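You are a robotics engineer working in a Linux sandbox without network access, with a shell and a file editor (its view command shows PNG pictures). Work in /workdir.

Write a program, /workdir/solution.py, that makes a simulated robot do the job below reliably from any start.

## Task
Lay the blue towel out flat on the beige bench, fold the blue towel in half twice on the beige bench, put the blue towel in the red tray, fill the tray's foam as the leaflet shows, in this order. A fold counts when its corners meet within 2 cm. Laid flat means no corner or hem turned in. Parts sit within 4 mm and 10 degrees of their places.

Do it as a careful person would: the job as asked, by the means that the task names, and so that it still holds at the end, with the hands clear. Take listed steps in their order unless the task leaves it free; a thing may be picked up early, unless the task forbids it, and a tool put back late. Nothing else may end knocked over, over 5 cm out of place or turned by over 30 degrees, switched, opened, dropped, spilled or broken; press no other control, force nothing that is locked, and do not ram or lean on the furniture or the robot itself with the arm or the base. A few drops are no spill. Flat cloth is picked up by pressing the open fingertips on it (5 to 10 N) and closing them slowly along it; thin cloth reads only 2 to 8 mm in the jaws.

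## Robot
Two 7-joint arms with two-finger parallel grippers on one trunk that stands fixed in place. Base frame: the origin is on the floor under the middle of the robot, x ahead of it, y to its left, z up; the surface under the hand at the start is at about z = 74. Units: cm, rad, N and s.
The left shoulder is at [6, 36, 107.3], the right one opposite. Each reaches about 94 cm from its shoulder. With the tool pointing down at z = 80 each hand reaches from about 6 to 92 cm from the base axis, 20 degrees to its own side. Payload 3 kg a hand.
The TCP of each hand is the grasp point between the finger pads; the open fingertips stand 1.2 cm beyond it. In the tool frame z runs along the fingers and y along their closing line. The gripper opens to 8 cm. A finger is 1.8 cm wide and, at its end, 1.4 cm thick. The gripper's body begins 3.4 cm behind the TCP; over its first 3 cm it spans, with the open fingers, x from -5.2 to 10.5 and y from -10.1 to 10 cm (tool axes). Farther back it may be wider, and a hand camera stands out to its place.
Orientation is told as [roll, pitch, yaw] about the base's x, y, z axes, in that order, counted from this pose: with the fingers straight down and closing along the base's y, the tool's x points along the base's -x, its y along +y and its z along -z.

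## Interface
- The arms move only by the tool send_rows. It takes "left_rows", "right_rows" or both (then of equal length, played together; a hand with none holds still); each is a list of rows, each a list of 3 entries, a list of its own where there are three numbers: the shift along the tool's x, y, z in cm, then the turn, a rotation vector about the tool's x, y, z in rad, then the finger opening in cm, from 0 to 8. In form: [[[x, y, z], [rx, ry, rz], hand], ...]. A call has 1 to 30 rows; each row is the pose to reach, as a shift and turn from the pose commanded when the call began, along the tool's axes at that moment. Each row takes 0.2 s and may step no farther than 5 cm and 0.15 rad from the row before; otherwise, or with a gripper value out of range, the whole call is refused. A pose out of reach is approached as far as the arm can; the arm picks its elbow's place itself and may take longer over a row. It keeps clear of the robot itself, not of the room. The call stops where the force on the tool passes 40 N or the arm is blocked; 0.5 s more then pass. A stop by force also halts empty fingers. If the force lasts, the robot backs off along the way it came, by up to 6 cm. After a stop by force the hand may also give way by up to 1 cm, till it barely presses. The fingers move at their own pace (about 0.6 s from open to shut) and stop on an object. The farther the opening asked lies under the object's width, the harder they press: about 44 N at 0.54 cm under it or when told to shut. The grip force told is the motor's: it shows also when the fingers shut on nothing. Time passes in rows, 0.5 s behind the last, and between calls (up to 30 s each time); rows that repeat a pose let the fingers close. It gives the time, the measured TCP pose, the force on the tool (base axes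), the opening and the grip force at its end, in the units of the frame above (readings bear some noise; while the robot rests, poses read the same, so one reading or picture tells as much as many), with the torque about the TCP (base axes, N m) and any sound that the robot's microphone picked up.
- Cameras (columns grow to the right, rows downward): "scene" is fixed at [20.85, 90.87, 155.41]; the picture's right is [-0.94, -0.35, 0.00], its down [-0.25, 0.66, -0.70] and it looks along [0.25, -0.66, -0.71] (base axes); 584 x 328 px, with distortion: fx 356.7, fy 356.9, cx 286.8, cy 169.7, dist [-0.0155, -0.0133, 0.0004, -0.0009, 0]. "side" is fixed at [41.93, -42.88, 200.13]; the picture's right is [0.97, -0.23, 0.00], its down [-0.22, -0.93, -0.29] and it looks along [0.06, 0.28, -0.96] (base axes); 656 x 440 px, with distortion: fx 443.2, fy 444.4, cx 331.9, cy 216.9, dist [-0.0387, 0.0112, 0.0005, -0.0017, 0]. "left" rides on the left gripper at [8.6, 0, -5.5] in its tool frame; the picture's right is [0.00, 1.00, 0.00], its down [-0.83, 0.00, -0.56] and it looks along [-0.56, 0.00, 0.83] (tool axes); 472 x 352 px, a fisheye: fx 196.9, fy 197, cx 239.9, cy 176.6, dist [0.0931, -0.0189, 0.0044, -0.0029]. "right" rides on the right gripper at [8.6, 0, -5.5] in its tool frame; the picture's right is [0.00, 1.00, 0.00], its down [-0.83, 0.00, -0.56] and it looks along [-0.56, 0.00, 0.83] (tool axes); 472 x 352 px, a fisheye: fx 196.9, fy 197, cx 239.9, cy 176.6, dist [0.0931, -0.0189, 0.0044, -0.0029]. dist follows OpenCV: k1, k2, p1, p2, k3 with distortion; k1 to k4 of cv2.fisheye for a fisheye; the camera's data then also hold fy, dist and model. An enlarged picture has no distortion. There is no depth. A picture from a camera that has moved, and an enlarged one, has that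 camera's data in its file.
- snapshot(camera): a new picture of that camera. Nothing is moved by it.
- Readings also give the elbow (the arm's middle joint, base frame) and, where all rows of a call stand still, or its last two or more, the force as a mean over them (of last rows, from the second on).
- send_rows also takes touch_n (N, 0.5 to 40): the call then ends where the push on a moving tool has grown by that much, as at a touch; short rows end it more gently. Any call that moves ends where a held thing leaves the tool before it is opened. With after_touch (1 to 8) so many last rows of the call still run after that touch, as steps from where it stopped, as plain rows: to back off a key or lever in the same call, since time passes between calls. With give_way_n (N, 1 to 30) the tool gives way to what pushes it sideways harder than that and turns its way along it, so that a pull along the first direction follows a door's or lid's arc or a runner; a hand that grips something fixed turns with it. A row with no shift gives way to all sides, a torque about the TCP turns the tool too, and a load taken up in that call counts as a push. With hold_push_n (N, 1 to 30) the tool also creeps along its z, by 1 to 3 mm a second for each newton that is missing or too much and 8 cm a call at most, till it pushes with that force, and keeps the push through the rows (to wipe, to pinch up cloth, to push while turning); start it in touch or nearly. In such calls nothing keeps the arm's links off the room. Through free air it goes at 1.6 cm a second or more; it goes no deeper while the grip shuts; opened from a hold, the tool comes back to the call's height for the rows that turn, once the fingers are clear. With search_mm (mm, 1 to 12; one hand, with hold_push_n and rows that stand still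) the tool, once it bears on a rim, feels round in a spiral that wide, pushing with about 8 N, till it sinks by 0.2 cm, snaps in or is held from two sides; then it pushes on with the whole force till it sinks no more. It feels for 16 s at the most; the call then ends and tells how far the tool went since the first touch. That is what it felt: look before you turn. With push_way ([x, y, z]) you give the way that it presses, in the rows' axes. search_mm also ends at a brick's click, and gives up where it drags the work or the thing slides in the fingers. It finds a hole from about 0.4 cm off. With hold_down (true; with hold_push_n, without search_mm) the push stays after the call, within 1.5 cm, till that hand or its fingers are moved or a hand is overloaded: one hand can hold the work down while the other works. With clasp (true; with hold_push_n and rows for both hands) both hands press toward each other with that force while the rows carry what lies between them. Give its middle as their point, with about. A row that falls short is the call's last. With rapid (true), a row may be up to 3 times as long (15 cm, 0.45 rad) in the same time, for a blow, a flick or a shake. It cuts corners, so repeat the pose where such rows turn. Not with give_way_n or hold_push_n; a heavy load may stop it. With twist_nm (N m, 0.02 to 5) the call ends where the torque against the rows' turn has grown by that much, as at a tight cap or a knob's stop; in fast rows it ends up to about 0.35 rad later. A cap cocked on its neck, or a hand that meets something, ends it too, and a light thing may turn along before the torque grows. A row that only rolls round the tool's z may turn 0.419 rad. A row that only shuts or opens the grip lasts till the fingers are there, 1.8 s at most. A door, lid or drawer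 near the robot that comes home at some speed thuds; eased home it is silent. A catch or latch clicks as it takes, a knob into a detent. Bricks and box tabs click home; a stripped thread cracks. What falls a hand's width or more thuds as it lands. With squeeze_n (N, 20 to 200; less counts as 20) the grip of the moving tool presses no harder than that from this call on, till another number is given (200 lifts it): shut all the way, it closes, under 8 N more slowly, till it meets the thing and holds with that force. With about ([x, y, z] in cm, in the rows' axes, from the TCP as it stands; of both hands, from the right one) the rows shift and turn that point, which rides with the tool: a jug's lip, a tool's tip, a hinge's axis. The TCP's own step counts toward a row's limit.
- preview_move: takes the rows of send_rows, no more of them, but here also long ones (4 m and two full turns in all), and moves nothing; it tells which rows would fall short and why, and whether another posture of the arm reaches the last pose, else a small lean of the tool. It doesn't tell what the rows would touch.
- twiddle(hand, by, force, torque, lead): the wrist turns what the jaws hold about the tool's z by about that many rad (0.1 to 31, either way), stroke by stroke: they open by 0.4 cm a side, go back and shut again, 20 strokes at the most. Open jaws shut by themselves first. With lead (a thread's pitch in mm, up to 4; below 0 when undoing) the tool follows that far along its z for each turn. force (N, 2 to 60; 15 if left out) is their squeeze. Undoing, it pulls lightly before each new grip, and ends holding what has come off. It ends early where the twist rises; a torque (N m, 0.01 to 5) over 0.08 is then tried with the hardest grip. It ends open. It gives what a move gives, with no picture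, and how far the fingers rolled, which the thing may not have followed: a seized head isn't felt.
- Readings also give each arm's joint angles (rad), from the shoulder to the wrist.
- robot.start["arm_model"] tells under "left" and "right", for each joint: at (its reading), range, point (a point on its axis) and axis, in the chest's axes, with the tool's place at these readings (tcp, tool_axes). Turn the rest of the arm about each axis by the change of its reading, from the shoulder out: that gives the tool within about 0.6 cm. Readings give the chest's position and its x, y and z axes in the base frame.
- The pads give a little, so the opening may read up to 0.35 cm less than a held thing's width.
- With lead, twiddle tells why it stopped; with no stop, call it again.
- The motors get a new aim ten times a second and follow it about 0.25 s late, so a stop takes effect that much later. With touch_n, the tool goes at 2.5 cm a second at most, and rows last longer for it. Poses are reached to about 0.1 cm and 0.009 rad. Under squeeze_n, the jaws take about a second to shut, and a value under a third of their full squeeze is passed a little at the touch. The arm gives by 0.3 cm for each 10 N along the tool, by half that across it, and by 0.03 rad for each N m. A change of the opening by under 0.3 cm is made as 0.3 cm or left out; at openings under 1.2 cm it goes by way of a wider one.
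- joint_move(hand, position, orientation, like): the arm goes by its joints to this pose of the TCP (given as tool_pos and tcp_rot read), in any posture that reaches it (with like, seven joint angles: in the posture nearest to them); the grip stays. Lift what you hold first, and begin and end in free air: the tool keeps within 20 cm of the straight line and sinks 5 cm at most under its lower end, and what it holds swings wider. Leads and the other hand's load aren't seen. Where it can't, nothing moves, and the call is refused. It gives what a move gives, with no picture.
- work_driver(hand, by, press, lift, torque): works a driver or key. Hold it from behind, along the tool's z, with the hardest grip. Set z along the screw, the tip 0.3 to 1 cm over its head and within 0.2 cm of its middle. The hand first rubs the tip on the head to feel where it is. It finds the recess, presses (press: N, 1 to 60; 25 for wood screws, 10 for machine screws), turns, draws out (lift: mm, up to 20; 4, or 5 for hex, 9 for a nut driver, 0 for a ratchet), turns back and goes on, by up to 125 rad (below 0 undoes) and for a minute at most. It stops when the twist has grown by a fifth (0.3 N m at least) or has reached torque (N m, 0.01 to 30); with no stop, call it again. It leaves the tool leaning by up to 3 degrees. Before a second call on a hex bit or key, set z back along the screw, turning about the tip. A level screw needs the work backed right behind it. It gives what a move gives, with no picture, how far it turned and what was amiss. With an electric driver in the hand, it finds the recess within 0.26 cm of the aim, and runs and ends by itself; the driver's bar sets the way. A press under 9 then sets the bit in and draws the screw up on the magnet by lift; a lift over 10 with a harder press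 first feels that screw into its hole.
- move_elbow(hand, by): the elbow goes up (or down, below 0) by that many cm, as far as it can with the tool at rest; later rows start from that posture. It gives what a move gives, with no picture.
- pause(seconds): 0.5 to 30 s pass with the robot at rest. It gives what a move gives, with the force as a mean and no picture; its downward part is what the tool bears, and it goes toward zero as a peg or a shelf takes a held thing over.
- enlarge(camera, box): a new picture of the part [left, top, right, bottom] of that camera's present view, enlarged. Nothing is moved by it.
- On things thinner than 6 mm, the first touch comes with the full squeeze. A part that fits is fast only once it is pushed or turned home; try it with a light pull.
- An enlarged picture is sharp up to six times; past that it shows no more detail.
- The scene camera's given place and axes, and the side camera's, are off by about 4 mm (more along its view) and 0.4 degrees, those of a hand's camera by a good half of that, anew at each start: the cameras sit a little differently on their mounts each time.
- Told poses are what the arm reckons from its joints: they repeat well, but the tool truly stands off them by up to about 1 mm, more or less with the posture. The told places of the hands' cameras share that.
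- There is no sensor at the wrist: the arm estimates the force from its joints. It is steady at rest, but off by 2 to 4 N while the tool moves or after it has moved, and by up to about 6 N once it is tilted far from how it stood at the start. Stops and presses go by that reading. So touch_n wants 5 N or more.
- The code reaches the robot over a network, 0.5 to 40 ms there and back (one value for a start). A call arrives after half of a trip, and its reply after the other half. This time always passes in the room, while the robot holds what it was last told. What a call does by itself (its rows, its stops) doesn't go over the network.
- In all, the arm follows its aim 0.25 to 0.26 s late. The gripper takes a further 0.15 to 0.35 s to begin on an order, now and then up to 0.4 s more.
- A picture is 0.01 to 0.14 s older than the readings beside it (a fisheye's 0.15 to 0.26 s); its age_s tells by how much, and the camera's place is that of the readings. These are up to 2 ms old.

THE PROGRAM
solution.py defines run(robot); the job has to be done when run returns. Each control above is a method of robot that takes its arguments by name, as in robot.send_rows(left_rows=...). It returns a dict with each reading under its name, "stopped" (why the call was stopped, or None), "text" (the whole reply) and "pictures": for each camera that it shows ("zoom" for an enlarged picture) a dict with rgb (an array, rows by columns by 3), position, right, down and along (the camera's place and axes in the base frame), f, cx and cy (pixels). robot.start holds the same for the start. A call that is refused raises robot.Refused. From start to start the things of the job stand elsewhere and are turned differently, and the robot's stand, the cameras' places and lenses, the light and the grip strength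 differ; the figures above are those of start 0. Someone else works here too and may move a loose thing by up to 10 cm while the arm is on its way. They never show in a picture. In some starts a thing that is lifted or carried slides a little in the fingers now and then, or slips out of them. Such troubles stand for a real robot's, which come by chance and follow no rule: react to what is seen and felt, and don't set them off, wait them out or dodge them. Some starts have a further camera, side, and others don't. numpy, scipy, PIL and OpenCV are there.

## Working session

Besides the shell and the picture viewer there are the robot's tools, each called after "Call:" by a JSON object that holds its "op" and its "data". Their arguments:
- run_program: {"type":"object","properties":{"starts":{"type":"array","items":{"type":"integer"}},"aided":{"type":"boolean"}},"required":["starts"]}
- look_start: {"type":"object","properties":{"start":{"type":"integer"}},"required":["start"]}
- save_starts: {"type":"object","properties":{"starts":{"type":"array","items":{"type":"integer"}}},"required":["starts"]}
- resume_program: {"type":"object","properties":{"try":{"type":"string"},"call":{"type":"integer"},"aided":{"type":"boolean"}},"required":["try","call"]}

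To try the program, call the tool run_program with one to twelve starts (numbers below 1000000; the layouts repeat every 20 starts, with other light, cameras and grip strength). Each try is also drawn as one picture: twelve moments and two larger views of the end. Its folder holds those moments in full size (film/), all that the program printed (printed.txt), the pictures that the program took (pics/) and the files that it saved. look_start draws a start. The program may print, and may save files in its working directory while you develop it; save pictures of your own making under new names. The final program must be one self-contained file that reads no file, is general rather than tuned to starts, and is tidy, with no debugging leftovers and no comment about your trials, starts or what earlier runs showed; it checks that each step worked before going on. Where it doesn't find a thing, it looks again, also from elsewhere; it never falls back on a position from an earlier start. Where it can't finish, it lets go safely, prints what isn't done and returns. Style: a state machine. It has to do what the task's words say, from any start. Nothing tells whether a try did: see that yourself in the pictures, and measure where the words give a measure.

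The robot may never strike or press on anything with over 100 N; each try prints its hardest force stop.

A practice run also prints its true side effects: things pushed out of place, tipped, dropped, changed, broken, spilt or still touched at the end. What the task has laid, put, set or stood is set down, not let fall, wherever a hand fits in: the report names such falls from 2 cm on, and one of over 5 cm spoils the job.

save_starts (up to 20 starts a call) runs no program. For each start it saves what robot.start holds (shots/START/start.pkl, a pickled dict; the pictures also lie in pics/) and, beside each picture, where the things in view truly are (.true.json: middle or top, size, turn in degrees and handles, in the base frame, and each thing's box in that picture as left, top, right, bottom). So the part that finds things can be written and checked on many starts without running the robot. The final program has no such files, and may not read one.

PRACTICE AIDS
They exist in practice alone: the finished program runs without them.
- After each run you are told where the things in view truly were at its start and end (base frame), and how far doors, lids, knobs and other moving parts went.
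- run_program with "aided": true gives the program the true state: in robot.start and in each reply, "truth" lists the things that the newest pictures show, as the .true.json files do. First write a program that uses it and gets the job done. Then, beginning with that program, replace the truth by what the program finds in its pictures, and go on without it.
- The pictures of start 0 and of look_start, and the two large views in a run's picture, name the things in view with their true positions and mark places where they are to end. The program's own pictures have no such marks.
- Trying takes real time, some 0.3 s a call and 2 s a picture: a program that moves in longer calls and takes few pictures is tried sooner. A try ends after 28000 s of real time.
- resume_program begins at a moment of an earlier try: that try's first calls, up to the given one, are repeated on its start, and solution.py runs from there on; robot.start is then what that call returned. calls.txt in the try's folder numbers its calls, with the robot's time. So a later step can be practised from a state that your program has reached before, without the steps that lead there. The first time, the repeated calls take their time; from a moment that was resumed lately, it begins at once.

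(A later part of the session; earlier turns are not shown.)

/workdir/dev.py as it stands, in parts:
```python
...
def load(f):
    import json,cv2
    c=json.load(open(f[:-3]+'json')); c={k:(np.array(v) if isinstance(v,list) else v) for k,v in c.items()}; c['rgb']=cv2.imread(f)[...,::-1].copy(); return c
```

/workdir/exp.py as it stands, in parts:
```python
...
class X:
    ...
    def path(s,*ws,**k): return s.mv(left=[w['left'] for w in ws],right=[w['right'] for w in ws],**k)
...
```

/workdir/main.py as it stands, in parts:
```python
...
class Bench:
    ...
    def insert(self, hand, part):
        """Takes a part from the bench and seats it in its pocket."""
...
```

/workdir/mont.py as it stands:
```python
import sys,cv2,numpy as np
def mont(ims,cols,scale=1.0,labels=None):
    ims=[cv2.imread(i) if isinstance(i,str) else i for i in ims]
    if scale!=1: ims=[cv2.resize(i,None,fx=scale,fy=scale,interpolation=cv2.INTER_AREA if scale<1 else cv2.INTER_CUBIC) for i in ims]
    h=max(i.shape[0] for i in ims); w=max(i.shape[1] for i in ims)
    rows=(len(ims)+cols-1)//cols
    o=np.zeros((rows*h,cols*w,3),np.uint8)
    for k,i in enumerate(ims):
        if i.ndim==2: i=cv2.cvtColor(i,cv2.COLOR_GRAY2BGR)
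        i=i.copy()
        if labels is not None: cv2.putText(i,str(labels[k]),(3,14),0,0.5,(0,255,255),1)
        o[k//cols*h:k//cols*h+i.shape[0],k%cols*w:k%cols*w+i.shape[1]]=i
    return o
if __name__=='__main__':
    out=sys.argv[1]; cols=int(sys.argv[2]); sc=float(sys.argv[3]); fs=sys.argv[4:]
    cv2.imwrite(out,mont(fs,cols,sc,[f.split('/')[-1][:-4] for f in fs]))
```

```bash
cd /workdir; for s in 202 204 207 217 219; do echo == $s; awk '/>> fold_twice/{c++} c==1{print} /second fold is not neat/{if(c==1)exit}' runs/071_start$s/log.txt | grep -v 'pinned\|narrow\|shut' | cut -c1-170; done
```

```text
== 202
>> fold_twice @111 t212
  ledge 1.8249747829693277 [ 3.6 15.8  4.6  2.9  5.6]
  jut 2.43 edge -1.19
  !!117 stopped in row 12 (right hand): the held thing left the tool
 lifted [0.19, 0.25]
[lifted] #124 t231/688 (27.2 -4.1 0.5) (1.2 7.6 5.4) (1.4 6.8 3.8) (28.8 -2.9 0.1) 0.45 top 5.4 meet 1.9
[up] #126 t234/711 (15.7 3.2 0.4) (2.9 7.2 25.9) (2.9 6.4 24.4) (17.1 4.4 0.1) 0.26 top 25.9 meet 1.8
[hung] #128 t237/734 (1.0 3.9 0.5) (-5.8 7.2 23.8) (-6.3 6.4 22.4) (2.1 5.9 0.1) 0.18 top 23.8 meet 2.3
[drawn] #130 t242/776 (2.0 3.5 0.1) (26.0 7.3 3.8) (26.0 6.6 2.3) (2.1 5.9 0.1) 0.41 top 3.8 meet 2.4
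  corner [ 1.46 -2.28]
[arc] #132 t247/812 (2.0 3.5 0.1) (6.4 7.3 10.9) (6.4 6.5 9.4) (2.1 5.9 0.1) 0.24 top 10.9 MEET 5.8
   seen [-1.22  3.88]
[down] #135 t250/839 (1.9 3.6 0.1) (2.0 5.1 3.7) (2.0 4.3 2.2) (2.1 5.9 0.0) 0.21 top 4.8 MEET 2.3
[open] #137 t255/873 (1.9 3.6 0.1) (-0.0 4.2 1.1) (0.6 4.4 0.7) (2.1 5.9 0.1) 0.23 top 4.0 MEET 2.7
[look2] #140 t261/887 (1.9 3.6 0.2) (0.2 4.2 1.5) (0.7 4.3 1.1) (2.1 5.9 0.1) 0.23 top 3.6 MEET 2.5
   neat False [14.51 17.8 ] area 256 fill 0.991 gap 1.0 groove 0.7 0.0 c [6.04 0.68] 0.02
Setback in 'fold_twice': the second fold is not neat
== 204
>> fold_twice @109 t200
  ledge -0.11292019275406062 [ 6.  11.7  5.9  5.6  1.4]
  jut 1.90 edge -0.47
  !!115 stopped in row 12 (right hand): the held thing left the tool
 lifted [0.18, 0.28]
[lifted] #123 t224/731 (1.6 22.4 4.7) (25.8 7.4 0.1) (25.3 7.2 0.2) (1.6 22.9 5.4) 0.45 top 5.4 meet 0.5
[up] #125 t227/759 (3.4 9.7 25.3) (18.6 6.2 0.1) (18.5 5.8 0.2) (3.5 10.2 26.0) 0.27 top 26.0 meet 0.5
[hung] #127 t230/783 (-5.2 9.7 23.3) (1.3 5.6 0.1) (1.0 5.1 0.4) (-5.1 10.2 23.9) 0.17 top 23.9 MEET 8.0
[drawn] #129 t235/827 (26.8 9.7 3.2) (1.8 5.8 0.1) (2.2 5.3 0.3) (26.8 10.3 4.0) 0.42 top 4.0 meet 0.7
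  corner [ 0.94 -2.94]
[arc] #131 t240/865 (7.0 9.8 10.2) (1.8 5.8 0.1) (2.2 5.3 0.3) (7.1 10.3 11.0) 0.25 top 11.0 MEET 7.0
   seen [-1.97  9.38]
[down] #134 t243/891 (1.2 9.9 3.1) (2.4 6.1 0.1) (2.9 5.7 0.3) (1.3 10.5 3.8) 0.24 top 3.8 MEET 5.1
[open] #136 t248/921 (-2.5 10.3 1.0) (2.4 6.1 0.1) (2.9 5.6 0.3) (-2.6 10.2 1.2) 0.25 top 2.6 MEET 7.2
[look2] #139 t254/934 (-2.4 10.3 1.0) (2.4 6.1 0.1) (2.9 5.6 0.2) (-2.5 10.3 1.1) 0.25 top 2.6 MEET 7.2
   neat False [14.58 18.68] area 267 fill 0.979 gap 1.1 groove 0.7 0.5 c [5.97 3.73] -0.03
Setback in 'fold_twice': the second fold is not neat
== 207
>> fold_twice @125 t235
  ledge -3.9239165103912654 [4.  7.1 1.6 7.  1.5]
  jut 1.71 edge -0.61
  !!131 stopped in row 8 (left hand): the held thing left the tool
  !!132 stopped in row 3 (left hand): the held thing left the tool
  !!133 stopped in row 3 (left hand): the held thing left the tool
 lifted [0.18, 0.27]
[lifted] #140 t260/804 (2.2 12.7 4.5) (28.5 2.3 0.1) (27.9 2.0 0.2) (2.2 13.3 5.4) 0.45 top 5.4 meet 0.6
[up] #142 t262/826 (3.3 10.9 25.1) (17.1 6.3 0.1) (16.8 5.9 0.2) (3.4 11.6 26.0) 0.26 top 26.0 meet 0.7
[hung] #144 t265/848 (-5.6 11.0 23.1) (0.6 6.8 0.2) (0.4 6.4 0.3) (-5.3 11.7 23.9) 0.17 top 23.9 MEET 7.8
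[drawn] #146 t270/890 (26.5 11.0 3.1) (0.8 6.8 0.1) (1.4 6.4 0.1) (26.6 11.7 3.9) 0.42 top 3.9 meet 0.7
  corner [ 0.45 -2.94]
[arc] #148 t275/924 (6.9 11.0 10.1) (0.8 6.8 0.1) (1.4 6.4 0.1) (7.0 11.7 11.0) 0.25 top 11.0 MEET 7.9
   seen [-1.66  7.55]
[down] #151 t278/951 (1.4 8.3 2.9) (0.8 6.8 0.0) (1.5 6.4 0.1) (1.5 9.0 3.8) 0.22 top 3.8 MEET 2.6
[open] #153 t282/981 (-1.8 8.3 1.3) (0.8 6.9 0.1) (1.2 6.4 0.1) (-1.7 8.0 1.2) 0.24 top 2.8 MEET 3.6
[look2] #156 t288/995 (-1.8 8.3 1.3) (0.8 6.9 0.1) (1.2 6.4 0.1) (-1.7 8.0 1.2) 0.23 top 2.7 MEET 3.6
   neat False [14.73 17.1 ] area 254 fill 1.008 gap 0.4 groove 0.0 0.0 c [5.77 3.58] 0.04
Setback in 'fold_twice': the second fold is not neat
== 217
>> fold_twice @105 t188
  ledge 0.2428035720559798 [ 0.2 11.9  0.4  0.8  4.6]
  jut 1.62 edge -0.84
  !!111 stopped in row 12 (right hand): the held thing left the tool
 lifted [0.2, 0.26]
[lifted] #119 t210/701 (1.9 7.5 4.7) (28.2 -4.1 0.1) (26.9 -4.9 0.1) (2.1 8.2 5.3) 0.45 top 5.3 meet 1.5
[up] #121 t213/724 (3.1 4.9 25.2) (17.0 2.0 0.1) (15.8 0.9 0.1) (3.2 5.7 25.8) 0.26 top 25.8 meet 1.6
[hung] #123 t216/745 (-5.6 4.9 23.4) (1.1 3.0 0.4) (-0.1 1.9 0.2) (-5.4 5.8 23.8) 0.17 top 23.8 MEET 7.1
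[drawn] #125 t221/787 (26.4 4.9 3.2) (1.5 3.0 0.1) (2.3 2.2 0.2) (26.5 5.8 3.8) 0.42 top 3.8 meet 1.1
  corner [ 0.31 -2.38]
[arc] #127 t226/818 (6.7 4.9 10.2) (1.4 3.0 0.1) (2.3 2.2 0.3) (6.7 5.8 10.8) 0.23 top 10.8 MEET 6.0
   seen [-2.03  2.41]
[down] #130 t229/845 (1.3 2.7 2.8) (1.4 3.0 0.0) (2.2 2.2 0.1) (1.4 3.7 3.2) 0.2 top 3.5 MEET 1.7
[open] #132 t233/872 (-2.2 2.5 1.0) (0.7 3.2 0.1) (1.4 2.4 0.0) (-1.4 2.7 1.1) 0.23 top 2.6 MEET 3.6
[look2] #135 t239/887 (-2.1 2.4 0.8) (0.8 3.1 0.1) (1.6 2.3 0.1) (-1.3 2.5 0.9) 0.23 top 2.5 MEET 3.7
   neat False [14.93 17.08] area 253 fill 0.993 gap 0.9 groove 0.0 0.0 c [ 5.27 -1.39] 0.04
Setback in 'fold_twice': the second fold is not neat
== 219
>> fold_twice @100 t182
  ledge -3.7602512720632006 [ 5.5 12.1  3.3  1.5  1.6]
  jut 1.92 edge -0.35
  !!106 stopped in row 9 (left hand): the held thing left the tool
  !!107 stopped in row 2 (right hand):  limit at 40 N
  !!108 stopped in row 3 (left hand): the held thing left the tool
 lifted [0.21, 0.27]
[lifted] #116 t207/697 (27.0 1.9 0.3) (1.9 13.2 6.6) (2.4 12.7 4.8) (28.9 2.8 0.2) 0.45 top 6.6 meet 2.1
[up] #118 t209/722 (16.1 1.7 0.2) (3.8 6.2 27.1) (3.7 5.8 25.3) (17.5 3.1 0.3) 0.25 top 27.1 meet 2.0
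[hung] #120 t212/747 (-0.1 1.7 0.8) (-4.5 6.3 24.9) (-5.1 5.8 23.3) (1.5 3.4 0.8) 0.18 top 24.9 MEET 7.0
[drawn] #122 t217/792 (1.0 1.5 0.1) (27.0 6.4 5.1) (27.0 5.9 3.3) (1.7 3.4 0.1) 0.41 top 5.1 meet 2.0
  corner [ 1.15 -2.87]
[arc] #124 t222/829 (1.0 1.5 0.1) (7.2 6.3 12.2) (7.2 5.9 10.4) (1.7 3.4 0.1) 0.26 top 12.2 MEET 7.9
   seen [-1.85  5.76]
[down] #127 t225/855 (0.8 2.0 1.3) (1.5 6.3 4.9) (1.4 5.9 3.1) (1.5 3.4 0.1) 0.23 top 4.9 MEET 4.4
[open] #129 t231/893 (0.7 2.1 2.1) (-2.6 6.3 2.9) (-2.2 6.4 0.9) (1.5 3.4 0.1) 0.25 top 2.9 MEET 5.3
[look2] #132 t237/905 (0.7 1.6 0.4) (-3.1 6.4 2.1) (-2.1 6.3 1.8) (1.5 3.4 0.1) 0.26 top 2.4 MEET 6.1
   neat False [15.39 18.92] area 282 fill 0.967 gap 1.9 groove 1.9 1.1 c [5.82 0.01] -0.04
Setback in 'fold_twice': the second fold is not neat
```

```bash
cd /workdir; cat pick.py; ls runs/071_start202/pics | tr '\n' ' ' | cut -c1-2500
```

```text
import glob,cv2,sys,re
from mont import mont
# pick.py cols size run:call,call ...   (pictures by call number)
cols,sz=map(int,sys.argv[1:3]); ims=[]
for a in sys.argv[3:]:
    d,cs=a.split(':'); dd=glob.glob(f'runs/{d}')[0]
    P=sorted(x for x in glob.glob(dd+'/pics/*_zoom.png'))
    C=[int(l.split()[0]) for l in open(dd+'/calls.log') if l.split()[1]=='enlarge']
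    for c in cs.split(','):
        x=P[min(range(len(C)),key=lambda i:abs(C[i]-int(c)))]
        i=cv2.imread(x); k=sz/max(i.shape[:2]); i=cv2.resize(i,None,fx=k,fy=k,interpolation=cv2.INTER_AREA); cv2.putText(i,dd.split('start')[1]+':'+c,(3,14),0,.45,(0,255,255),1); ims.append(i)
cv2.imwrite('tmp/a.png',mont(ims,cols))
000_left.json 000_left.png 000_right.json 000_right.png 000_scene.json 000_scene.png 000_side.json 000_side.png 004_right.json 004_right.png 007_zoom.json 007_zoom.png 009_zoom.json 009_zoom.png 012_zoom.json 012_zoom.png 013_zoom.json 013_zoom.png 015_zoom.json 015_zoom.png 016_zoom.json 016_zoom.png 018_zoom.json 018_zoom.png 032_zoom.json 032_zoom.png 045_zoom.json 045_zoom.png 058_zoom.json 058_zoom.png 070_zoom.json 070_zoom.png 079_zoom.json 079_zoom.png 100_left.json 100_left.png 101_right.json 101_right.png 107_zoom.json 107_zoom.png 116_zoom.json 116_zoom.png 138_zoom.json 138_zoom.png 143_zoom.json 143_zoom.png 147_zoom.json 147_zoom.png 150_zoom.json 150_zoom.png 152_zoom.json 152_zoom.png 154_scene.json 154_scene.png 156_scene.json 156_scene.png 158_scene.json 158_scene.png 160_zoom.json 160_zoom.png 163_zoom.json 163_zoom.png 166_zoom.json 166_zoom.png 169_zoom.json 169_zoom.png 181_zoom.json 181_zoom.png 198_zoom.json 198_zoom.png 218_zoom.json 218_zoom.png 236_left.json 236_left.png 237_right.json 237_right.png 243_zoom.json 243_zoom.png 250_zoom.json 250_zoom.png 270_zoom.json 270_zoom.png 275_zoom.json 275_zoom.png 279_zoom.json 279_zoom.png 282_zoom.json 282_zoom.png 284_zoom.json 284_zoom.png 286_scene.json 286_scene.png 288_scene.json 288_scene.png 290_scene.json 290_scene.png 292_zoom.json 292_zoom.png 295_zoom.json 295_zoom.png 297_zoom.json 297_zoom.png 300_zoom.json 300_zoom.png 312_zoom.json 312_zoom.png 328_zoom.json 328_zoom.png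 347_left.json 347_left.png 348_right.json 348_right.png 353_zoom.json 353_zoom.png 362_zoom.json 362_zoom.png 380_zoom.json 380_zoom.png 399_left.json 399_left.png 400_right.json 400_right.png 405_zoom.json 405_zoom.png 412_zoom.json 412_zoom.png 431_zoom.json 431_zoom.png 
```

```bash
cd /workdir; cat > scenes.py <<'E'
import sys,cv2,glob
from mont import mont
# scenes.py cols box run-dir files...
cols=int(sys.argv[1]); l,t,r,b=map(int,sys.argv[2].split(',')); ims=[]
for a in sys.argv[3:]:
    for f in sorted(glob.glob('runs/'+a)):
        i=cv2.imread(f)[t:b,l:r]; k=400/max(i.shape[:2]); i=cv2.resize(i,None,fx=k,fy=k,interpolation=cv2.INTER_CUBIC); cv2.putText(i,f.split('/')[1][-3:]+f[-13:-4],(3,14),0,.45,(0,255,255),1); ims.append(i)
cv2.imwrite('tmp/a.png',mont(ims,cols))
E
ls runs/071_start204/pics/*scene.png runs/071_start207/pics/*scene.png; python scenes.py 3 120,20,420,260 '071_start204/pics/1??_scene.png' '071_start207/pics/1??_scene.png'
```

```text
runs/071_start204/pics/000_scene.png
runs/071_start204/pics/153_scene.png
runs/071_start204/pics/155_scene.png
runs/071_start204/pics/157_scene.png
runs/071_start204/pics/358_scene.png
runs/071_start204/pics/360_scene.png
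runs/071_start204/pics/362_scene.png
runs/071_start207/pics/000_scene.png
runs/071_start207/pics/175_scene.png
runs/071_start207/pics/177_scene.png
runs/071_start207/pics/179_scene.png
```

View /workdir/tmp/a.png

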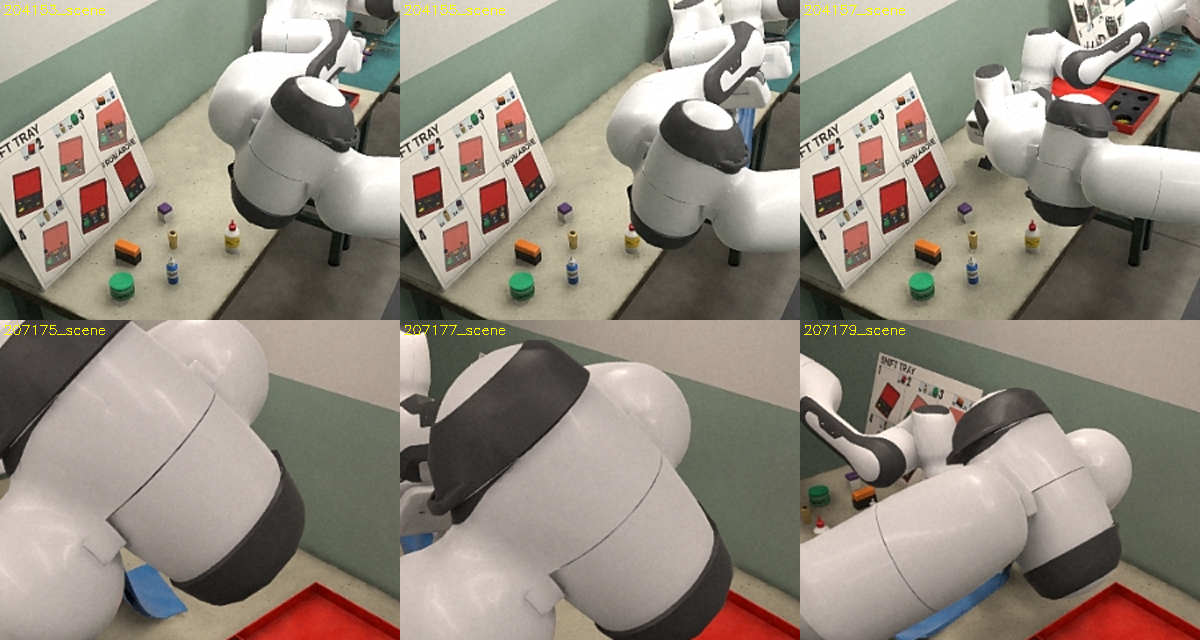

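```bash
cd /workdir; for s in 201 203 207 208 209 210; do echo == $s; awk '/>> dock/{c=1} c{print}' runs/069_start$s/log.txt | cut -c1-230 | head -24; done
```

```text
== 201
>> dock @180 t315
gauge [56.9  -9.69 -0.    0.11 -0.17 -0.21  0.   -0.    0.  ] 0.025
>> fill @211 t363
take l oil 1.3 [58.1 41.  78.3  1.9 -0.7 -0.2] 0.8 in [ 0.08  0.11 -0.03] 3.14 seat [0.06 0.04]
>> fill @223 t394
take l gre 0.8 [46.8 33.6 77.4 -0.1  0.   0. ] -0.8 in [-0.06 -0.09  1.74] 4.8   search [-0.77  0.86  0.62] [1.07 4.23 5.43] 4.83 seat None
>> fill @236 t428
take l bit 2.1 [41.3 51.5 77.4  1.7 -0.  -0. ] -1.6 in [-0.03  0.01 -0.11] 2.18 seat [-0.11 -0.11]
>> fill @248 t452
take l thr 0.5 [57.9 27.4 77.8 -0.2  0.   0. ] -1.0 in [ 0.03  0.02 -0.16] 2.21 seat [-0.04  0.01]
>> fill @260 t475
take l air 1.1 [60.1 53.6 77.5 -1.4 -0.3 -0. ] -3.4 in [ 0.01 -0.01  0.  ] 1.98 seat [ 0.1  -0.14]
>> fill @273 t501
take l ear 0.3 [50.2 56.8 77.4 -0.   0.   0. ] -0.0 in [ 0.03 -0.02 -0.37] 2.56 seat [-0.02 -0.11]
>> tidy @286 t528
The job is done.
[end] #298 t550/1753 (33.5 -18.7 2.5) (34.9 -19.0 0.5) (35.5 -19.2 0.7) (33.5 -19.5 2.1) 0.26 top 2.8 MEET 2.1
END tray [0.6 0.4] -3.0 oil 0.12/-0.10/0 gre 0.22/0.80/0 bit 0.18/-0.10/0 thr 0.06/-0.10/0 air 0.22/-0.10/0 ear 0.14/-0.10/1
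== 203
>> dock @353 t640
gauge [66.75 -1.05 -0.   -0.11 -0.2   0.24 -0.    0.    0.  ] 0.023
>> fill @384 t690
take l oil 1.3 [49.3 59.2 78.3  0.8 -0.5  0.5] 0.8 in [ 0.02 -0.04 -0.05] 3.1 seat [ 0.09 -0.02]
>> fill @395 t718
take l gre 0.8 [60.  51.2 77.4  0.2 -0.   0. ] -0.8 Setback in 'fill': the grease tin is not in the fingers
>> dock @405 t733
gauge [66.73 -1.03 -0.   -0.03  0.03  0.03  0.    0.   -0.  ] 0.021
>> fill @427 t762
take l gre 0.8 [51.7 50.4 77.4  0.4 -0.   0. ] -0.8 in [-0.1  -0.07 -0.12] 4.73 seat [-0.03 -0.06]
>> fill @439 t787
take l bit 0.8 [69.2 33.3 77.4 -3.1  0.  -0. ] -1.6 in [ 0.06  0.02 -0.21] 2.17 seat [ 0.11 -0.09]
>> fill @451 t810
take l thr 0.5 [59.6 35.4 77.8 -0.1  0.   0. ] -1.0 in [0.08 0.03 3.  ] 2.17   search [-0.09 -0.34  1.26] [-1.43 -0.66  6.57] 2.15 Setback in 'fill': the threadlock bottle does not go into its pocket
set 1.34 2.15
>> dock @469 t857
gauge [66.75 -1.    0.    0.07  0.01 -0.02  0.   -0.   -0.  ] 0.021
>> fill @491 t886
take l thr 0.4 [59.5 35.6 77.8 -0.   0.   0. ] -1.0 in [-0.01 -0.04 -0.12] 2.2 seat [-0.02  0.09]
>> fill @502 t910
take l air 1.1 [72.5 51.7 77.5  0.3  0.1 -0.3] -3.4 in [ 0.02 -0.02  3.31] 1.92   search [-0.34 -0.14  1.53] [-2.93 -0.19  5.38] 1.92 Setback in 'fill': the air coupling does not go into its pocket
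set -0.40 1.96
>> dock @521 t965
  !!532 stopped in row 1 (right hand):  limit at 40 N
== 207
>> dock @191 t353
gauge [56.85 -9.99 -0.    0.01  0.07  0.31  0.   -0.    0.01] 0.023
>> fill @222 t402
take l oil 1.3 [40.7 23.2 78.3 -0.3  0.2  0.7] 0.8 in [ 0.05 -0.05  1.61] 3.09   search [-0.05  0.35 -0.11] [-0.28  2.14  8.87] 3.09 seat [-0.07  0.07]
>> fill @234 t432
take l gre 0.8 [49.9 43.1 77.4  0.2 -0.   0. ] -0.8 in [-0.    0.02  1.61] 4.8   search [-0.03  0.04 -0.08] [-1.24  2.02  6.81] 4.8 seat [-0.1  -0.02]
>> fill @247 t456
take l bit 1.5 [57.1 34.4 77.4 -1.6  0.  -0. ] -0.0 Setback in 'fill': the bit case is not in the fingers
>> dock @257 t471
gauge [56.79 -9.83  0.01  0.06 -0.08  0.01 -0.   -0.   -0.01] 0.025
>> fill @279 t499
take l bit 2.2 [50.4 41.1 77.4 -0.1  0.   0. ] -1.6 in [-0.03 -0.07 -0.08] 2.16 seat [-0.02  0.  ]
>> fill @290 t522
take l thr 0.5 [54.1 24.3 77.8 -0.2  0.   0. ] -1.0 in [0.02 0.01 2.45] 1.98   search [0.53 0.27 2.4 ] [0.23 0.31 8.85] 1.98 Setback in 'fill': the threadlock bottle does not go into its pocket
set -0.74 1.98
>> dock @308 t570
Setback in 'dock': not found standing: threadlock bottle
>> dock @354 t613
Setback in 'dock': not found standing: threadlock bottle
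>> dock @391 t644
Setback in 'dock': not found standing: threadlock bottle
>> dock @428 t674
Setback in 'dock': not found standing: threadlock bottle
>> dock @465 t705
== 208
>> dock @395 t675
gauge [46.51 -9.45  0.    0.04  0.25  0.25 -0.    0.01  0.  ] 0.022
>> fill @436 t729
take l oil 1.3 [43.6 56.3 78.3  0.8 -0.5  0.5] 0.8 in [-0.   -0.02 -0.12] 3.12 seat [ 0.01 -0.03]
>> fill @449 t759
take l gre 0.8 [42.5 43.2 77.4  0.2 -0.   0. ] -0.8 in [ 0.02 -0.08 -0.15] 4.81 seat [-0.05  0.11]
>> fill @461 t781
take l bit 2.3 [31.1 48.2 77.5  1.5 -0.3  0. ] 0.0   !!468 stopped in row 25 (left hand): the held thing left the tool
Setback in 'fill': a move was cut short
>> dock @472 t805
gauge [46.5  -9.55 -0.   -0.03  0.04  0.03  0.   -0.    0.01] 0.018
>> fill @504 t838
Setback in 'fill': the bit case is not where it was
>> dock @510 t846
gauge [46.52 -9.65 -0.01  0.05  0.06 -0.01  0.   -0.    0.01] 0.019
>> fill @542 t881
Setback in 'fill': the bit case is not where it was
>> dock @548 t889
gauge [46.49 -9.49  0.   -0.02 -0.08  0.02 -0.    0.   -0.01] 0.017
>> fill @580 t923
Setback in 'fill': the bit case is not where it was
>> dock @586 t932
gauge [46.49 -9.55 -0.    0.05 -0.04  0.03 -0.   -0.    0.  ] 0.019
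>> fill @618 t965
== 209
>> dock @157 t278
gauge [57.17 -9.65 -0.    0.03  0.04  0.18  0.    0.    0.  ] 0.022
>> fill @188 t326
take l oil 1.2 [48.4 29.5 78.3 -0.2  0.1  0.7] 0.8 in [ 0.01  0.04 -0.15] 3.07 seat [-0.11 -0.05]
>> fill @199 t352
take l gre 0.8 [57.9 25.6 77.4 -0.2  0.   0. ] -0.8 in [ 0.03 -0.04 -0.12] 4.74 seat [-0.09  0.1 ]
>> fill @211 t373
take l bit 1.0 [46.3 21.5 77.5 -0.7  0.2  0.2] 1.6 in [-0.02  0.01 -0.28] 2.18 seat [0.01 0.1 ]
>> fill @223 t395
take l thr 0.5 [42.2 29.6 77.8 -0.2  0.   0. ] -1.0 in [ 0.07 -0.05  2.94] 2.15   search [ 0.24  0.17 -0.07] [ 2.16 -0.48  6.93] 2.15 seat None
>> fill @236 t427
take l air 1.1 [47.  42.8 77.5 -1.6 -0.3 -0. ] -3.4 in [-0.    0.02 -0.28] 2.0 seat [0.16 0.03]
>> fill @248 t451
take l ear 0.3 [57.9 42.6 77.4  0.2 -0.   0. ] -0.0   !!255 stopped in row 7 (left hand): the held thing left the tool
Setback in 'fill': a move was cut short
>> dock @259 t470
Setback in 'dock': not found standing: earplug case
>> dock @296 t501
Setback in 'dock': not found standing: earplug case
>> dock @333 t531
Setback in 'dock': not found standing: earplug case
>> dock @370 t563
Setback in 'dock': not found standing: earplug case
>> dock @407 t593
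== 210
>> dock @166 t294
gauge [ 56.83 -10.01   0.01   0.08   0.11  -0.2   -0.    -0.     0.  ] 0.030
>> fill @197 t342
take l oil 1.3 [43.6 39.9 78.3  0.8 -0.5  0.5] 0.8 in [-0.05 -0.06 -0.12] 3.1 seat [0.08 0.  ]
>> fill @209 t371
take l gre 0.8 [59.2 45.1 77.4  0.4 -0.   0. ] -0.8 in [ 0.11 -0.05 -0.17] 4.79 seat [-0.09  0.12]
>> fill @221 t394
take l bit 2.1 [47.3 30.4 77.4 -0.1  0.   0. ] -1.6 in [ 0.01  0.04 -0.14] 2.17 seat [-0.03 -0.04]
>> fill @233 t414
take l thr 0.5 [56.3 35.1 77.8 -0.1  0.   0. ] -1.0 in [ 0.04 -0.08  3.22] 2.22   search [ 0.63 -0.13  2.97] [ 0.19 -1.34  7.42] 2.16 Setback in 'fill': the threadlock bottle does not go into its pocket
set 1.38 2.16
>> dock @251 t463
gauge [ 55.52 -11.04   0.06   0.02   0.05   0.03   0.    -0.     0.  ] 0.031
>> fill @273 t491
take l thr 0.5 [57.5 34.8 78.  -1.1 -0.3 -0.1] -1.8   !!279 stopped in row 7 (left hand): the held thing left the tool
Setback in 'fill': a move was cut short
>> dock @283 t510
Setback in 'dock': not found standing: threadlock bottle
>> dock @329 t556
Setback in 'dock': not found standing: threadlock bottle
>> dock @366 t586
Setback in 'dock': not found standing: threadlock bottle
>> dock @403 t618
Setback in 'dock': not found standing: threadlock bottle
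```

```bash
cd /workdir; grep -h -o 'take [lr] [a-z]* .*set [-0-9.]* [0-9.]*$' runs/0[3-7]*/log.txt | grep -v ' in ' | awk '{print $3, $(NF-1), $NF}' | awk '{n++; if($2>0.2||$2<-0.28) print} END{print n}' | tr '\n' ';'; echo; grep -H 'take [lr] .*\(left the tool\|not in the fingers\|finger met\)' runs/0*/log.txt | cut -c6-190; python - <<'E'
import pickle
T=pickle.load(open('data/truth.pkl','rb'))[3]
for k in ('threadlock bottle','bit case'): print(T[k])
E
```

```text
ear 0.25 2.54;ear 1.45 2.51;oil 1.60 2.6;gre 0.54 4.71;gre 0.58 4.71;thr 1.47 2.15;thr 0.21 2.2;144;
039_start143/log.txt:take l oil 1.6 [62.6 29.2 79.3 -0.1  0.   0. ] 0.5 ABORT the oil bottle is not in the fingers
039_start158/log.txt:take l ear 1.2 [47.1 24.6 77.5 -0.8  0.   0. ] 1.6 ABORT the earplug case is not in the fingers
041_start158/log.txt:take l oil 0.8 [31.9 32.3 78.3  1.3 -0.7  0.2] 0.8   !!20 stopped in row 5 (left hand): the held thing left the tool
049_start144/log.txt:take l bit 0.0 [69.  24.5 77.2 -0.2  0.   0. ] 0.0 SETBACK the bit case is not in the fingers
051_start164/log.txt:take l gre 1.5 [65.  19.5 76.7 -1.7  0.  -0. ] -3.1   !!42 stopped in row 6 (left hand): the held thing left the tool
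059_start171/log.txt:take l thr 2.0 [33.4  8.7 77.8 -0.2  0.   0. ] -0.3   !!20 stopped in row 8 (left hand): the held thing left the tool
061_start164/log.txt:take l bit 1.4 [69.3 44.7 77.4 -0.   0.   0. ] -1.6   !!219 stopped in row 5 (left hand): the held thing left the tool
061_start178/log.txt:take l ear 1.9 [47.3 24.6 77.  -0.8  0.   0. ] -1.6 Setback in 'clear': the earplug case is not in the fingers
066_start197/log.txt:take l thr 2.2 [38.8 27.7 77.6 -0.4  0.1  0.3] 0.0   !!20 stopped in row 7 (left hand): the held thing left the tool
069_start203/log.txt:take l gre 0.8 [60.  51.2 77.4  0.2 -0.   0. ] -0.8 Setback in 'fill': the grease tin is not in the fingers
069_start207/log.txt:take l bit 1.5 [57.1 34.4 77.4 -1.6  0.  -0. ] -0.0 Setback in 'fill': the bit case is not in the fingers
069_start208/log.txt:take l bit 2.3 [31.1 48.2 77.5  1.5 -0.3  0. ] 0.0   !!468 stopped in row 25 (left hand): the held thing left the tool
069_start209/log.txt:take l ear 0.3 [57.9 42.6 77.4  0.2 -0.   0. ] -0.0   !!255 stopped in row 7 (left hand): the held thing left the tool
069_start210/log.txt:take l thr 0.5 [57.5 34.8 78.  -1.1 -0.3 -0.1] -1.8   !!279 stopped in row 7 (left hand): the held thing left the tool
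{'name': 'threadlock bottle', 'centre': [59.5, 35.4, 77.5], 'size': [2.3, 2.3, 7.1], 'yaw': -109.0, 'tilt': 0, 'foot_top_z': [74.0, 81.1], 'box': [108, 211, 126, 236]}
{'name': 'bit case', 'centre': [72.3, 26.9, 76.1], 'size': [5.4, 2.2, 4.2], 'yaw': 150.0, 'tilt': 0, 'foot_top_z': [74.0, 78.2], 'box': [104, 234, 120, 256]}
```

```bash
cd /workdir; grep -E '^(45[4-9]|46[0-4]) ' runs/069_start203/calls.log | cut -c1-330; echo; grep -E '^(25[2-6]) ' runs/069_start209/calls.log | cut -c1-330; grep -H -E 'set (0\.[3-9]|[12]\.)' runs/0*/log.txt | cut -c6-150
```

```text
454 enlarge camera=left box=[128,58,334,223]
455 send_rows  t817.4 |l2 [59.64,35.4,83.08] [-0.0,0.0,-0.1] w3.86 F[-1.6,0.0,-0.3] q[0.0,0.4,-0.0,2.3,0.0,0.5,-0.1]
456 send_rows touch_n=8 t820.1 |l4 [59.6,35.41,77.76] [-0.0,0.0,-0.1] w3.86 F[-2.1,0.2,-1.1] q[0.0,0.5,0.0,2.2,0.0,0.4,-0.1]
457 send_rows squeeze_n=40 t821.8 |l2 [59.6,35.4,77.76] [-0.0,0.0,-0.1] w2.2 F[-2.5,0.7,-1.4] q[0.0,0.5,0.0,2.2,0.0,0.4,-0.1]
458 send_rows  t826.0 |l18 [52.75,-1.35,81.98] [-0.0,-0.0,-1.05] w2.17 F[-2.5,-1.3,-1.4] q[0.4,0.6,0.3,2.0,-0.2,0.6,-0.2]
459 send_rows  t827.0 |l2 [52.79,-1.41,81.29] [-0.0,-0.0,-1.05] w2.17 F[-1.8,0.5,6.3] q[0.4,0.6,0.2,2.0,-0.2,0.6,-0.2]
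460 send_rows touch_n=8 t828.1 |l11 [52.8,-1.35,81.3] [-0.0,-0.0,-1.05] w2.17 F[0.8,-0.7,0.6] q[0.4,0.6,0.2,2.0,-0.2,0.6,-0.2] !! stopped in row 3 (left hand): the force on the tool changed by as much as was asked; the commanded pose now lies on the row's line,as far along as the tool got
461 send_rows hold_push_n=10 search_mm=5 push_way=[0.002999995500002025,0.0019999896666796834,0.9999935000130418] t845.1 |l10 [52.63,-1.72,79.56] [-0.0,0.0,-1.03] w2.15 F[-1.6,1.0,-0.5] q[0.4,0.6,0.2,2.0,-0.2,0.6,-0.2] !! the left tool went since the first touch: [-0.19,-0.36,-1.74] / stopped in row 10 (left hand): it sank and b
462 send_rows  t849.3 |l18 [59.55,35.38,79.24] [0.0,0.0,-0.1] w2.15 F[-1.0,-0.2,-0.8] q[0.0,0.5,-0.0,2.3,-0.0,0.4,-0.1]
463 send_rows touch_n=6 t850.3 |l5 [59.59,35.35,79.14] [0.0,0.0,-0.1] w2.15 F[-1.2,-1.8,-0.6] q[0.0,0.5,-0.0,2.3,-0.0,0.4,-0.1] !! stopped in row 2 (left hand): the force on the tool changed by as much as was asked; the commanded pose now lies on the row's line,as far along as the tool got
464 send_rows  t851.9 |l3 [59.59,35.35,79.13] [0.0,0.0,-0.1] w3.15 F[-1.1,-1.9,-0.6] q[0.0,0.5,-0.0,2.3,-0.0,0.4,-0.1]

252 send_rows  t460.9 |l3 [58.01,42.64,79.97] [-0.01,0.0,0.22] w4.18 F[1.1,0.0,2.4] q[0.5,0.5,-0.6,2.3,0.6,0.5,-0.3]
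253 send_rows touch_n=8 t462.4 |l2 [57.98,42.55,77.26] [-0.0,0.0,0.22] w4.18 F[2.2,0.4,-0.3] q[0.4,0.6,-0.5,2.2,0.7,0.5,-0.4]
254 send_rows squeeze_n=40 t463.8 |l2 [57.98,42.55,77.27] [-0.0,0.0,0.22] w2.55 F[2.4,0.2,-0.5] q[0.4,0.6,-0.5,2.2,0.7,0.5,-0.4]
255 send_rows  t465.8 |l21 [56.13,28.51,78.74] [0.0,-0.0,0.16] w0.0 F[2.0,2.2,1.8] q[0.7,0.5,-0.5,2.3,0.6,0.4,-0.1] !! stopped in row 7 (left hand): the held thing left the tool; the commanded pose is now the measured one
256 send_rows  t467.3 |l3 [56.11,28.51,78.75] [0.0,-0.0,0.16] w3.0 F[2.1,1.2,1.3] q[0.7,0.5,-0.5,2.3,0.6,0.4,-0.1]
038_start124/log.txt:  set 0.3299999999999983 [1.2 1.2 1.7] 2.21
040_start141/log.txt:take l ear 1.7 [40.9 25.8 77.   0.3 -0.   0. ] 0.0 set 1.45 2.51
049_start158/log.txt:take l oil 1.1 [32.  32.2 78.3  1.3 -0.7  0.2] 0.8 set 1.60 2.6
058_start164/log.txt:take l gre 0.3 [65.1 15.4 78.  -1.4  0.   0. ] -0.9 set 0.54 4.71
060_start164/log.txt:take l gre 0.5 [65.  15.5 78.   1.7 -0.3 -0. ] 0.3 set 0.58 4.71
066_start198/log.txt:take l thr 1.6 [41.7 29.5 77.6  0.5 -0.1  0.3] 0.0 set 1.47 2.15
069_start203/log.txt:set 1.34 2.15
069_start210/log.txt:set 1.38 2.16
```

```bash
cd /workdir; cat > /tmp/v.py <<'E'
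import sys; sys.path.insert(0,'/workdir')
import glob,cv2,numpy as np,re
from main import *
from dev import load
from mont import mont
for s in (203,207,208,209,210):
    d='runs/069_start%d'%s
    print(s,[l for l in open(d+'/log.txt') if l.startswith('END')], sorted(glob.glob(d+'/*'))[:6])
E
python /tmp/v.py; ls runs/069_start208 | grep -v state | head -40; tail -5 runs/069_start208/printed.txt
```

```text
203 ['END tray [0.  0.8] -1.0 oil 0.19/-0.10/0 gre 0.23/-0.10/0 bit 0.16/-0.10/1 thr 0.07/-0.10/0 air 84.48/-1.60/0 ear 50.94/-0.50/6\n'] ['runs/069_start203/calls.log', 'runs/069_start203/calls.txt', 'runs/069_start203/film', 'runs/069_start203/film.png', 'runs/069_start203/log.txt', 'runs/069_start203/look0_100.pkl']
207 ['END tray [0.4 0.5] 0.0 oil 0.10/-0.10/0 gre 0.10/-0.10/0 bit 0.03/-0.10/0 thr 59.37/-2.80/0 air 77.65/-0.50/0 ear 70.33/-0.50/0\n'] ['runs/069_start207/calls.log', 'runs/069_start207/calls.txt', 'runs/069_start207/film', 'runs/069_start207/film.png', 'runs/069_start207/log.txt', 'runs/069_start207/look0_100.pkl']
208 ['END tray [0.  0.1] -1.0 oil 0.24/-0.10/0 gre 0.13/-0.10/0 bit 32.75/-1.50/22 thr 87.43/-0.50/0 air 65.51/-0.50/0 ear 63.27/-0.50/1\n'] ['runs/069_start208/calls.log', 'runs/069_start208/calls.txt', 'runs/069_start208/film', 'runs/069_start208/film.png', 'runs/069_start208/log.txt', 'runs/069_start208/look0_117.pkl']
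209 ['END tray [0.2 0.4] -1.0 oil 0.14/-0.10/0 gre 0.15/-0.10/0 bit 0.10/-0.10/0 thr 0.85/-0.70/0 air 0.13/-0.10/0 ear 58.51/-1.20/11\n'] ['runs/069_start209/calls.log', 'runs/069_start209/calls.txt', 'runs/069_start209/film', 'runs/069_start209/film.png', 'runs/069_start209/log.txt', 'runs/069_start209/look0_42.pkl']
210 ['END tray [0.2 0.5] 0.0 oil 0.10/-0.10/0 gre 0.10/-0.10/0 bit 0.07/-0.10/1 thr 64.86/-2.80/0 air 85.46/-0.50/0 ear 51.13/-0.50/24\n'] ['runs/069_start210/calls.log', 'runs/069_start210/calls.txt', 'runs/069_start210/film', 'runs/069_start210/film.png', 'runs/069_start210/log.txt', 'runs/069_start210/look0_53.pkl']
calls.log
calls.txt
film
film.png
log.txt
look0_117.pkl
look0_148.pkl
look0_166.pkl
look0_190.pkl
look0_197.pkl
look0_231.pkl
look0_255.pkl
look0_270.pkl
look0_301.pkl
look0_308.pkl
look0_361.pkl
look0_58.pkl
look0_79.pkl
look0_86.pkl
look1_327.pkl
look2_366.pkl
look2_395.pkl
pics
printed.txt
solution.py
```

```bash
cd /workdir; for s in 203 207 208 209 210; do echo $s $(grep -n 'enlarge camera=left' runs/069_start$s/calls.log | cut -d: -f1 | awk -v s=$s '{a[203]=521;a[207]=308;a[208]=472;a[209]=259;a[210]=283} $1>a[s]' | head -8); done; python pick.py 4 380 069_start207:318,319 069_start208:482,483,508 069_start209:269,270 069_start210:293,294 069_start203:535,536,537
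```

```text
203 540 541 542 543 545 546 547 548
207 327 328 329 330 332 333 334 335
208 482 483 484 485 487 488 489 490
209 269 270 271 272 274 275 276 277
210 302 303 304 305 307 308 309 310
```

View /workdir/tmp/a.png

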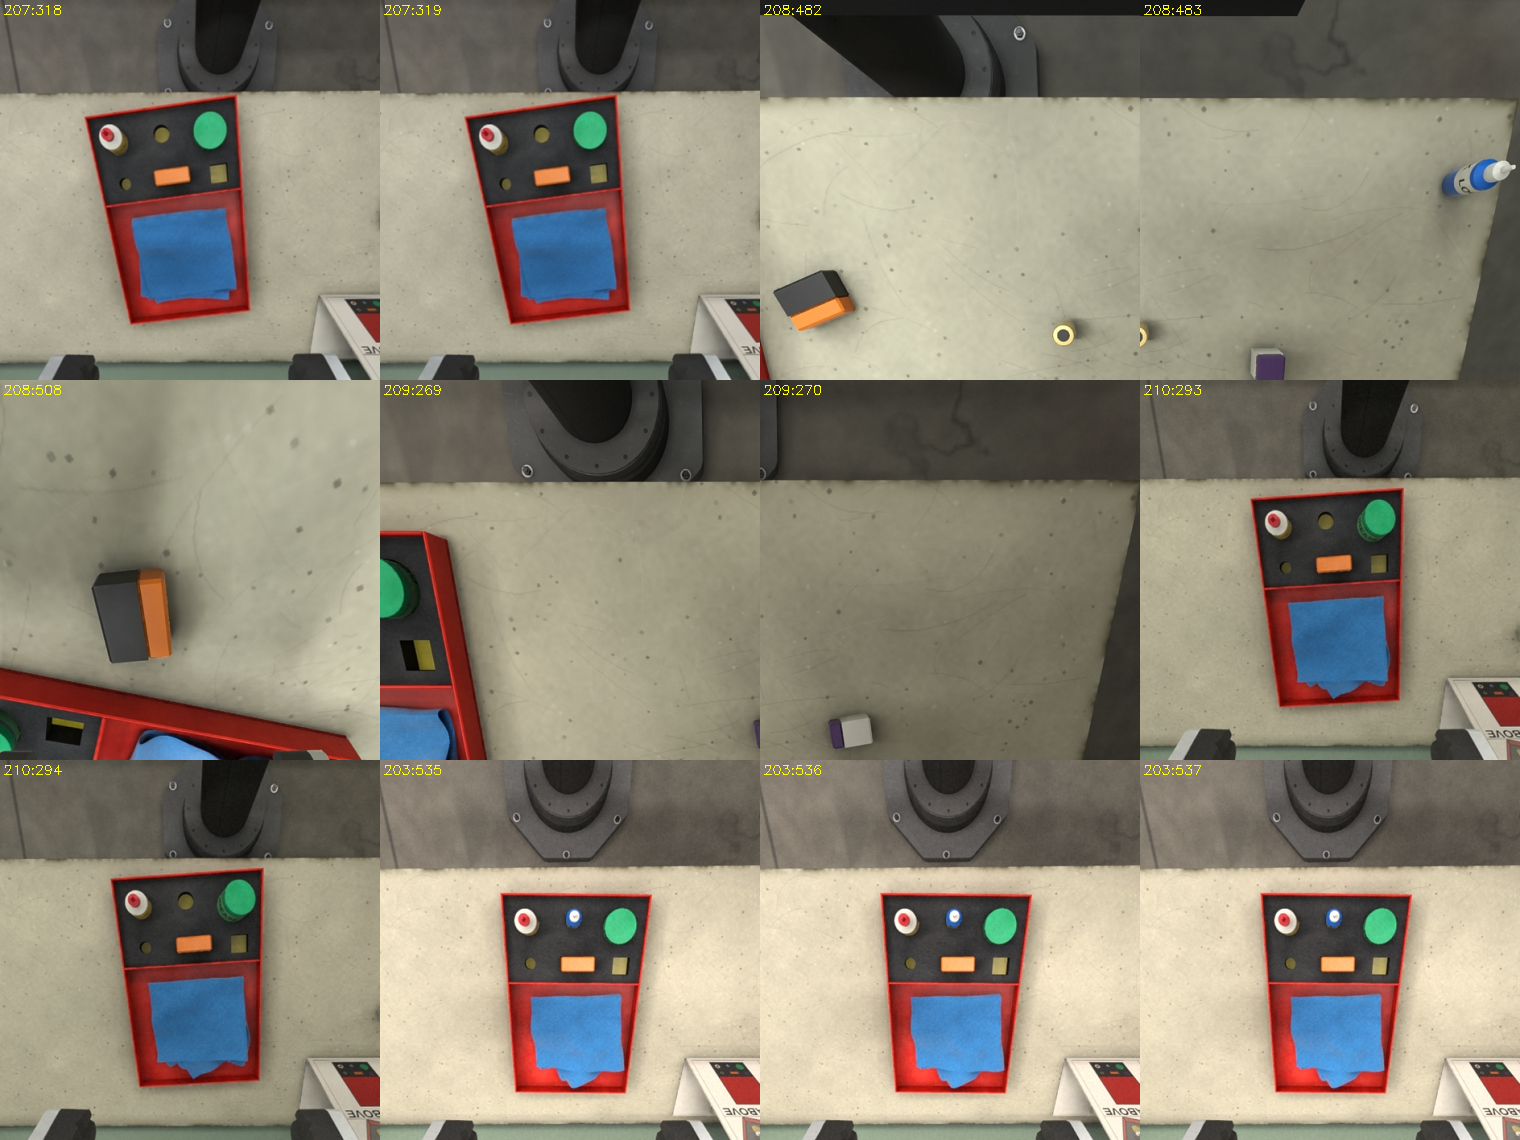

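```bash
cd /workdir; python pick.py 6 260 069_start207:327,328,329,330,332,333 069_start210:302,303,304,305,307,308 069_start203:540,541,542,543,545,546
```

```text
(no output)
```

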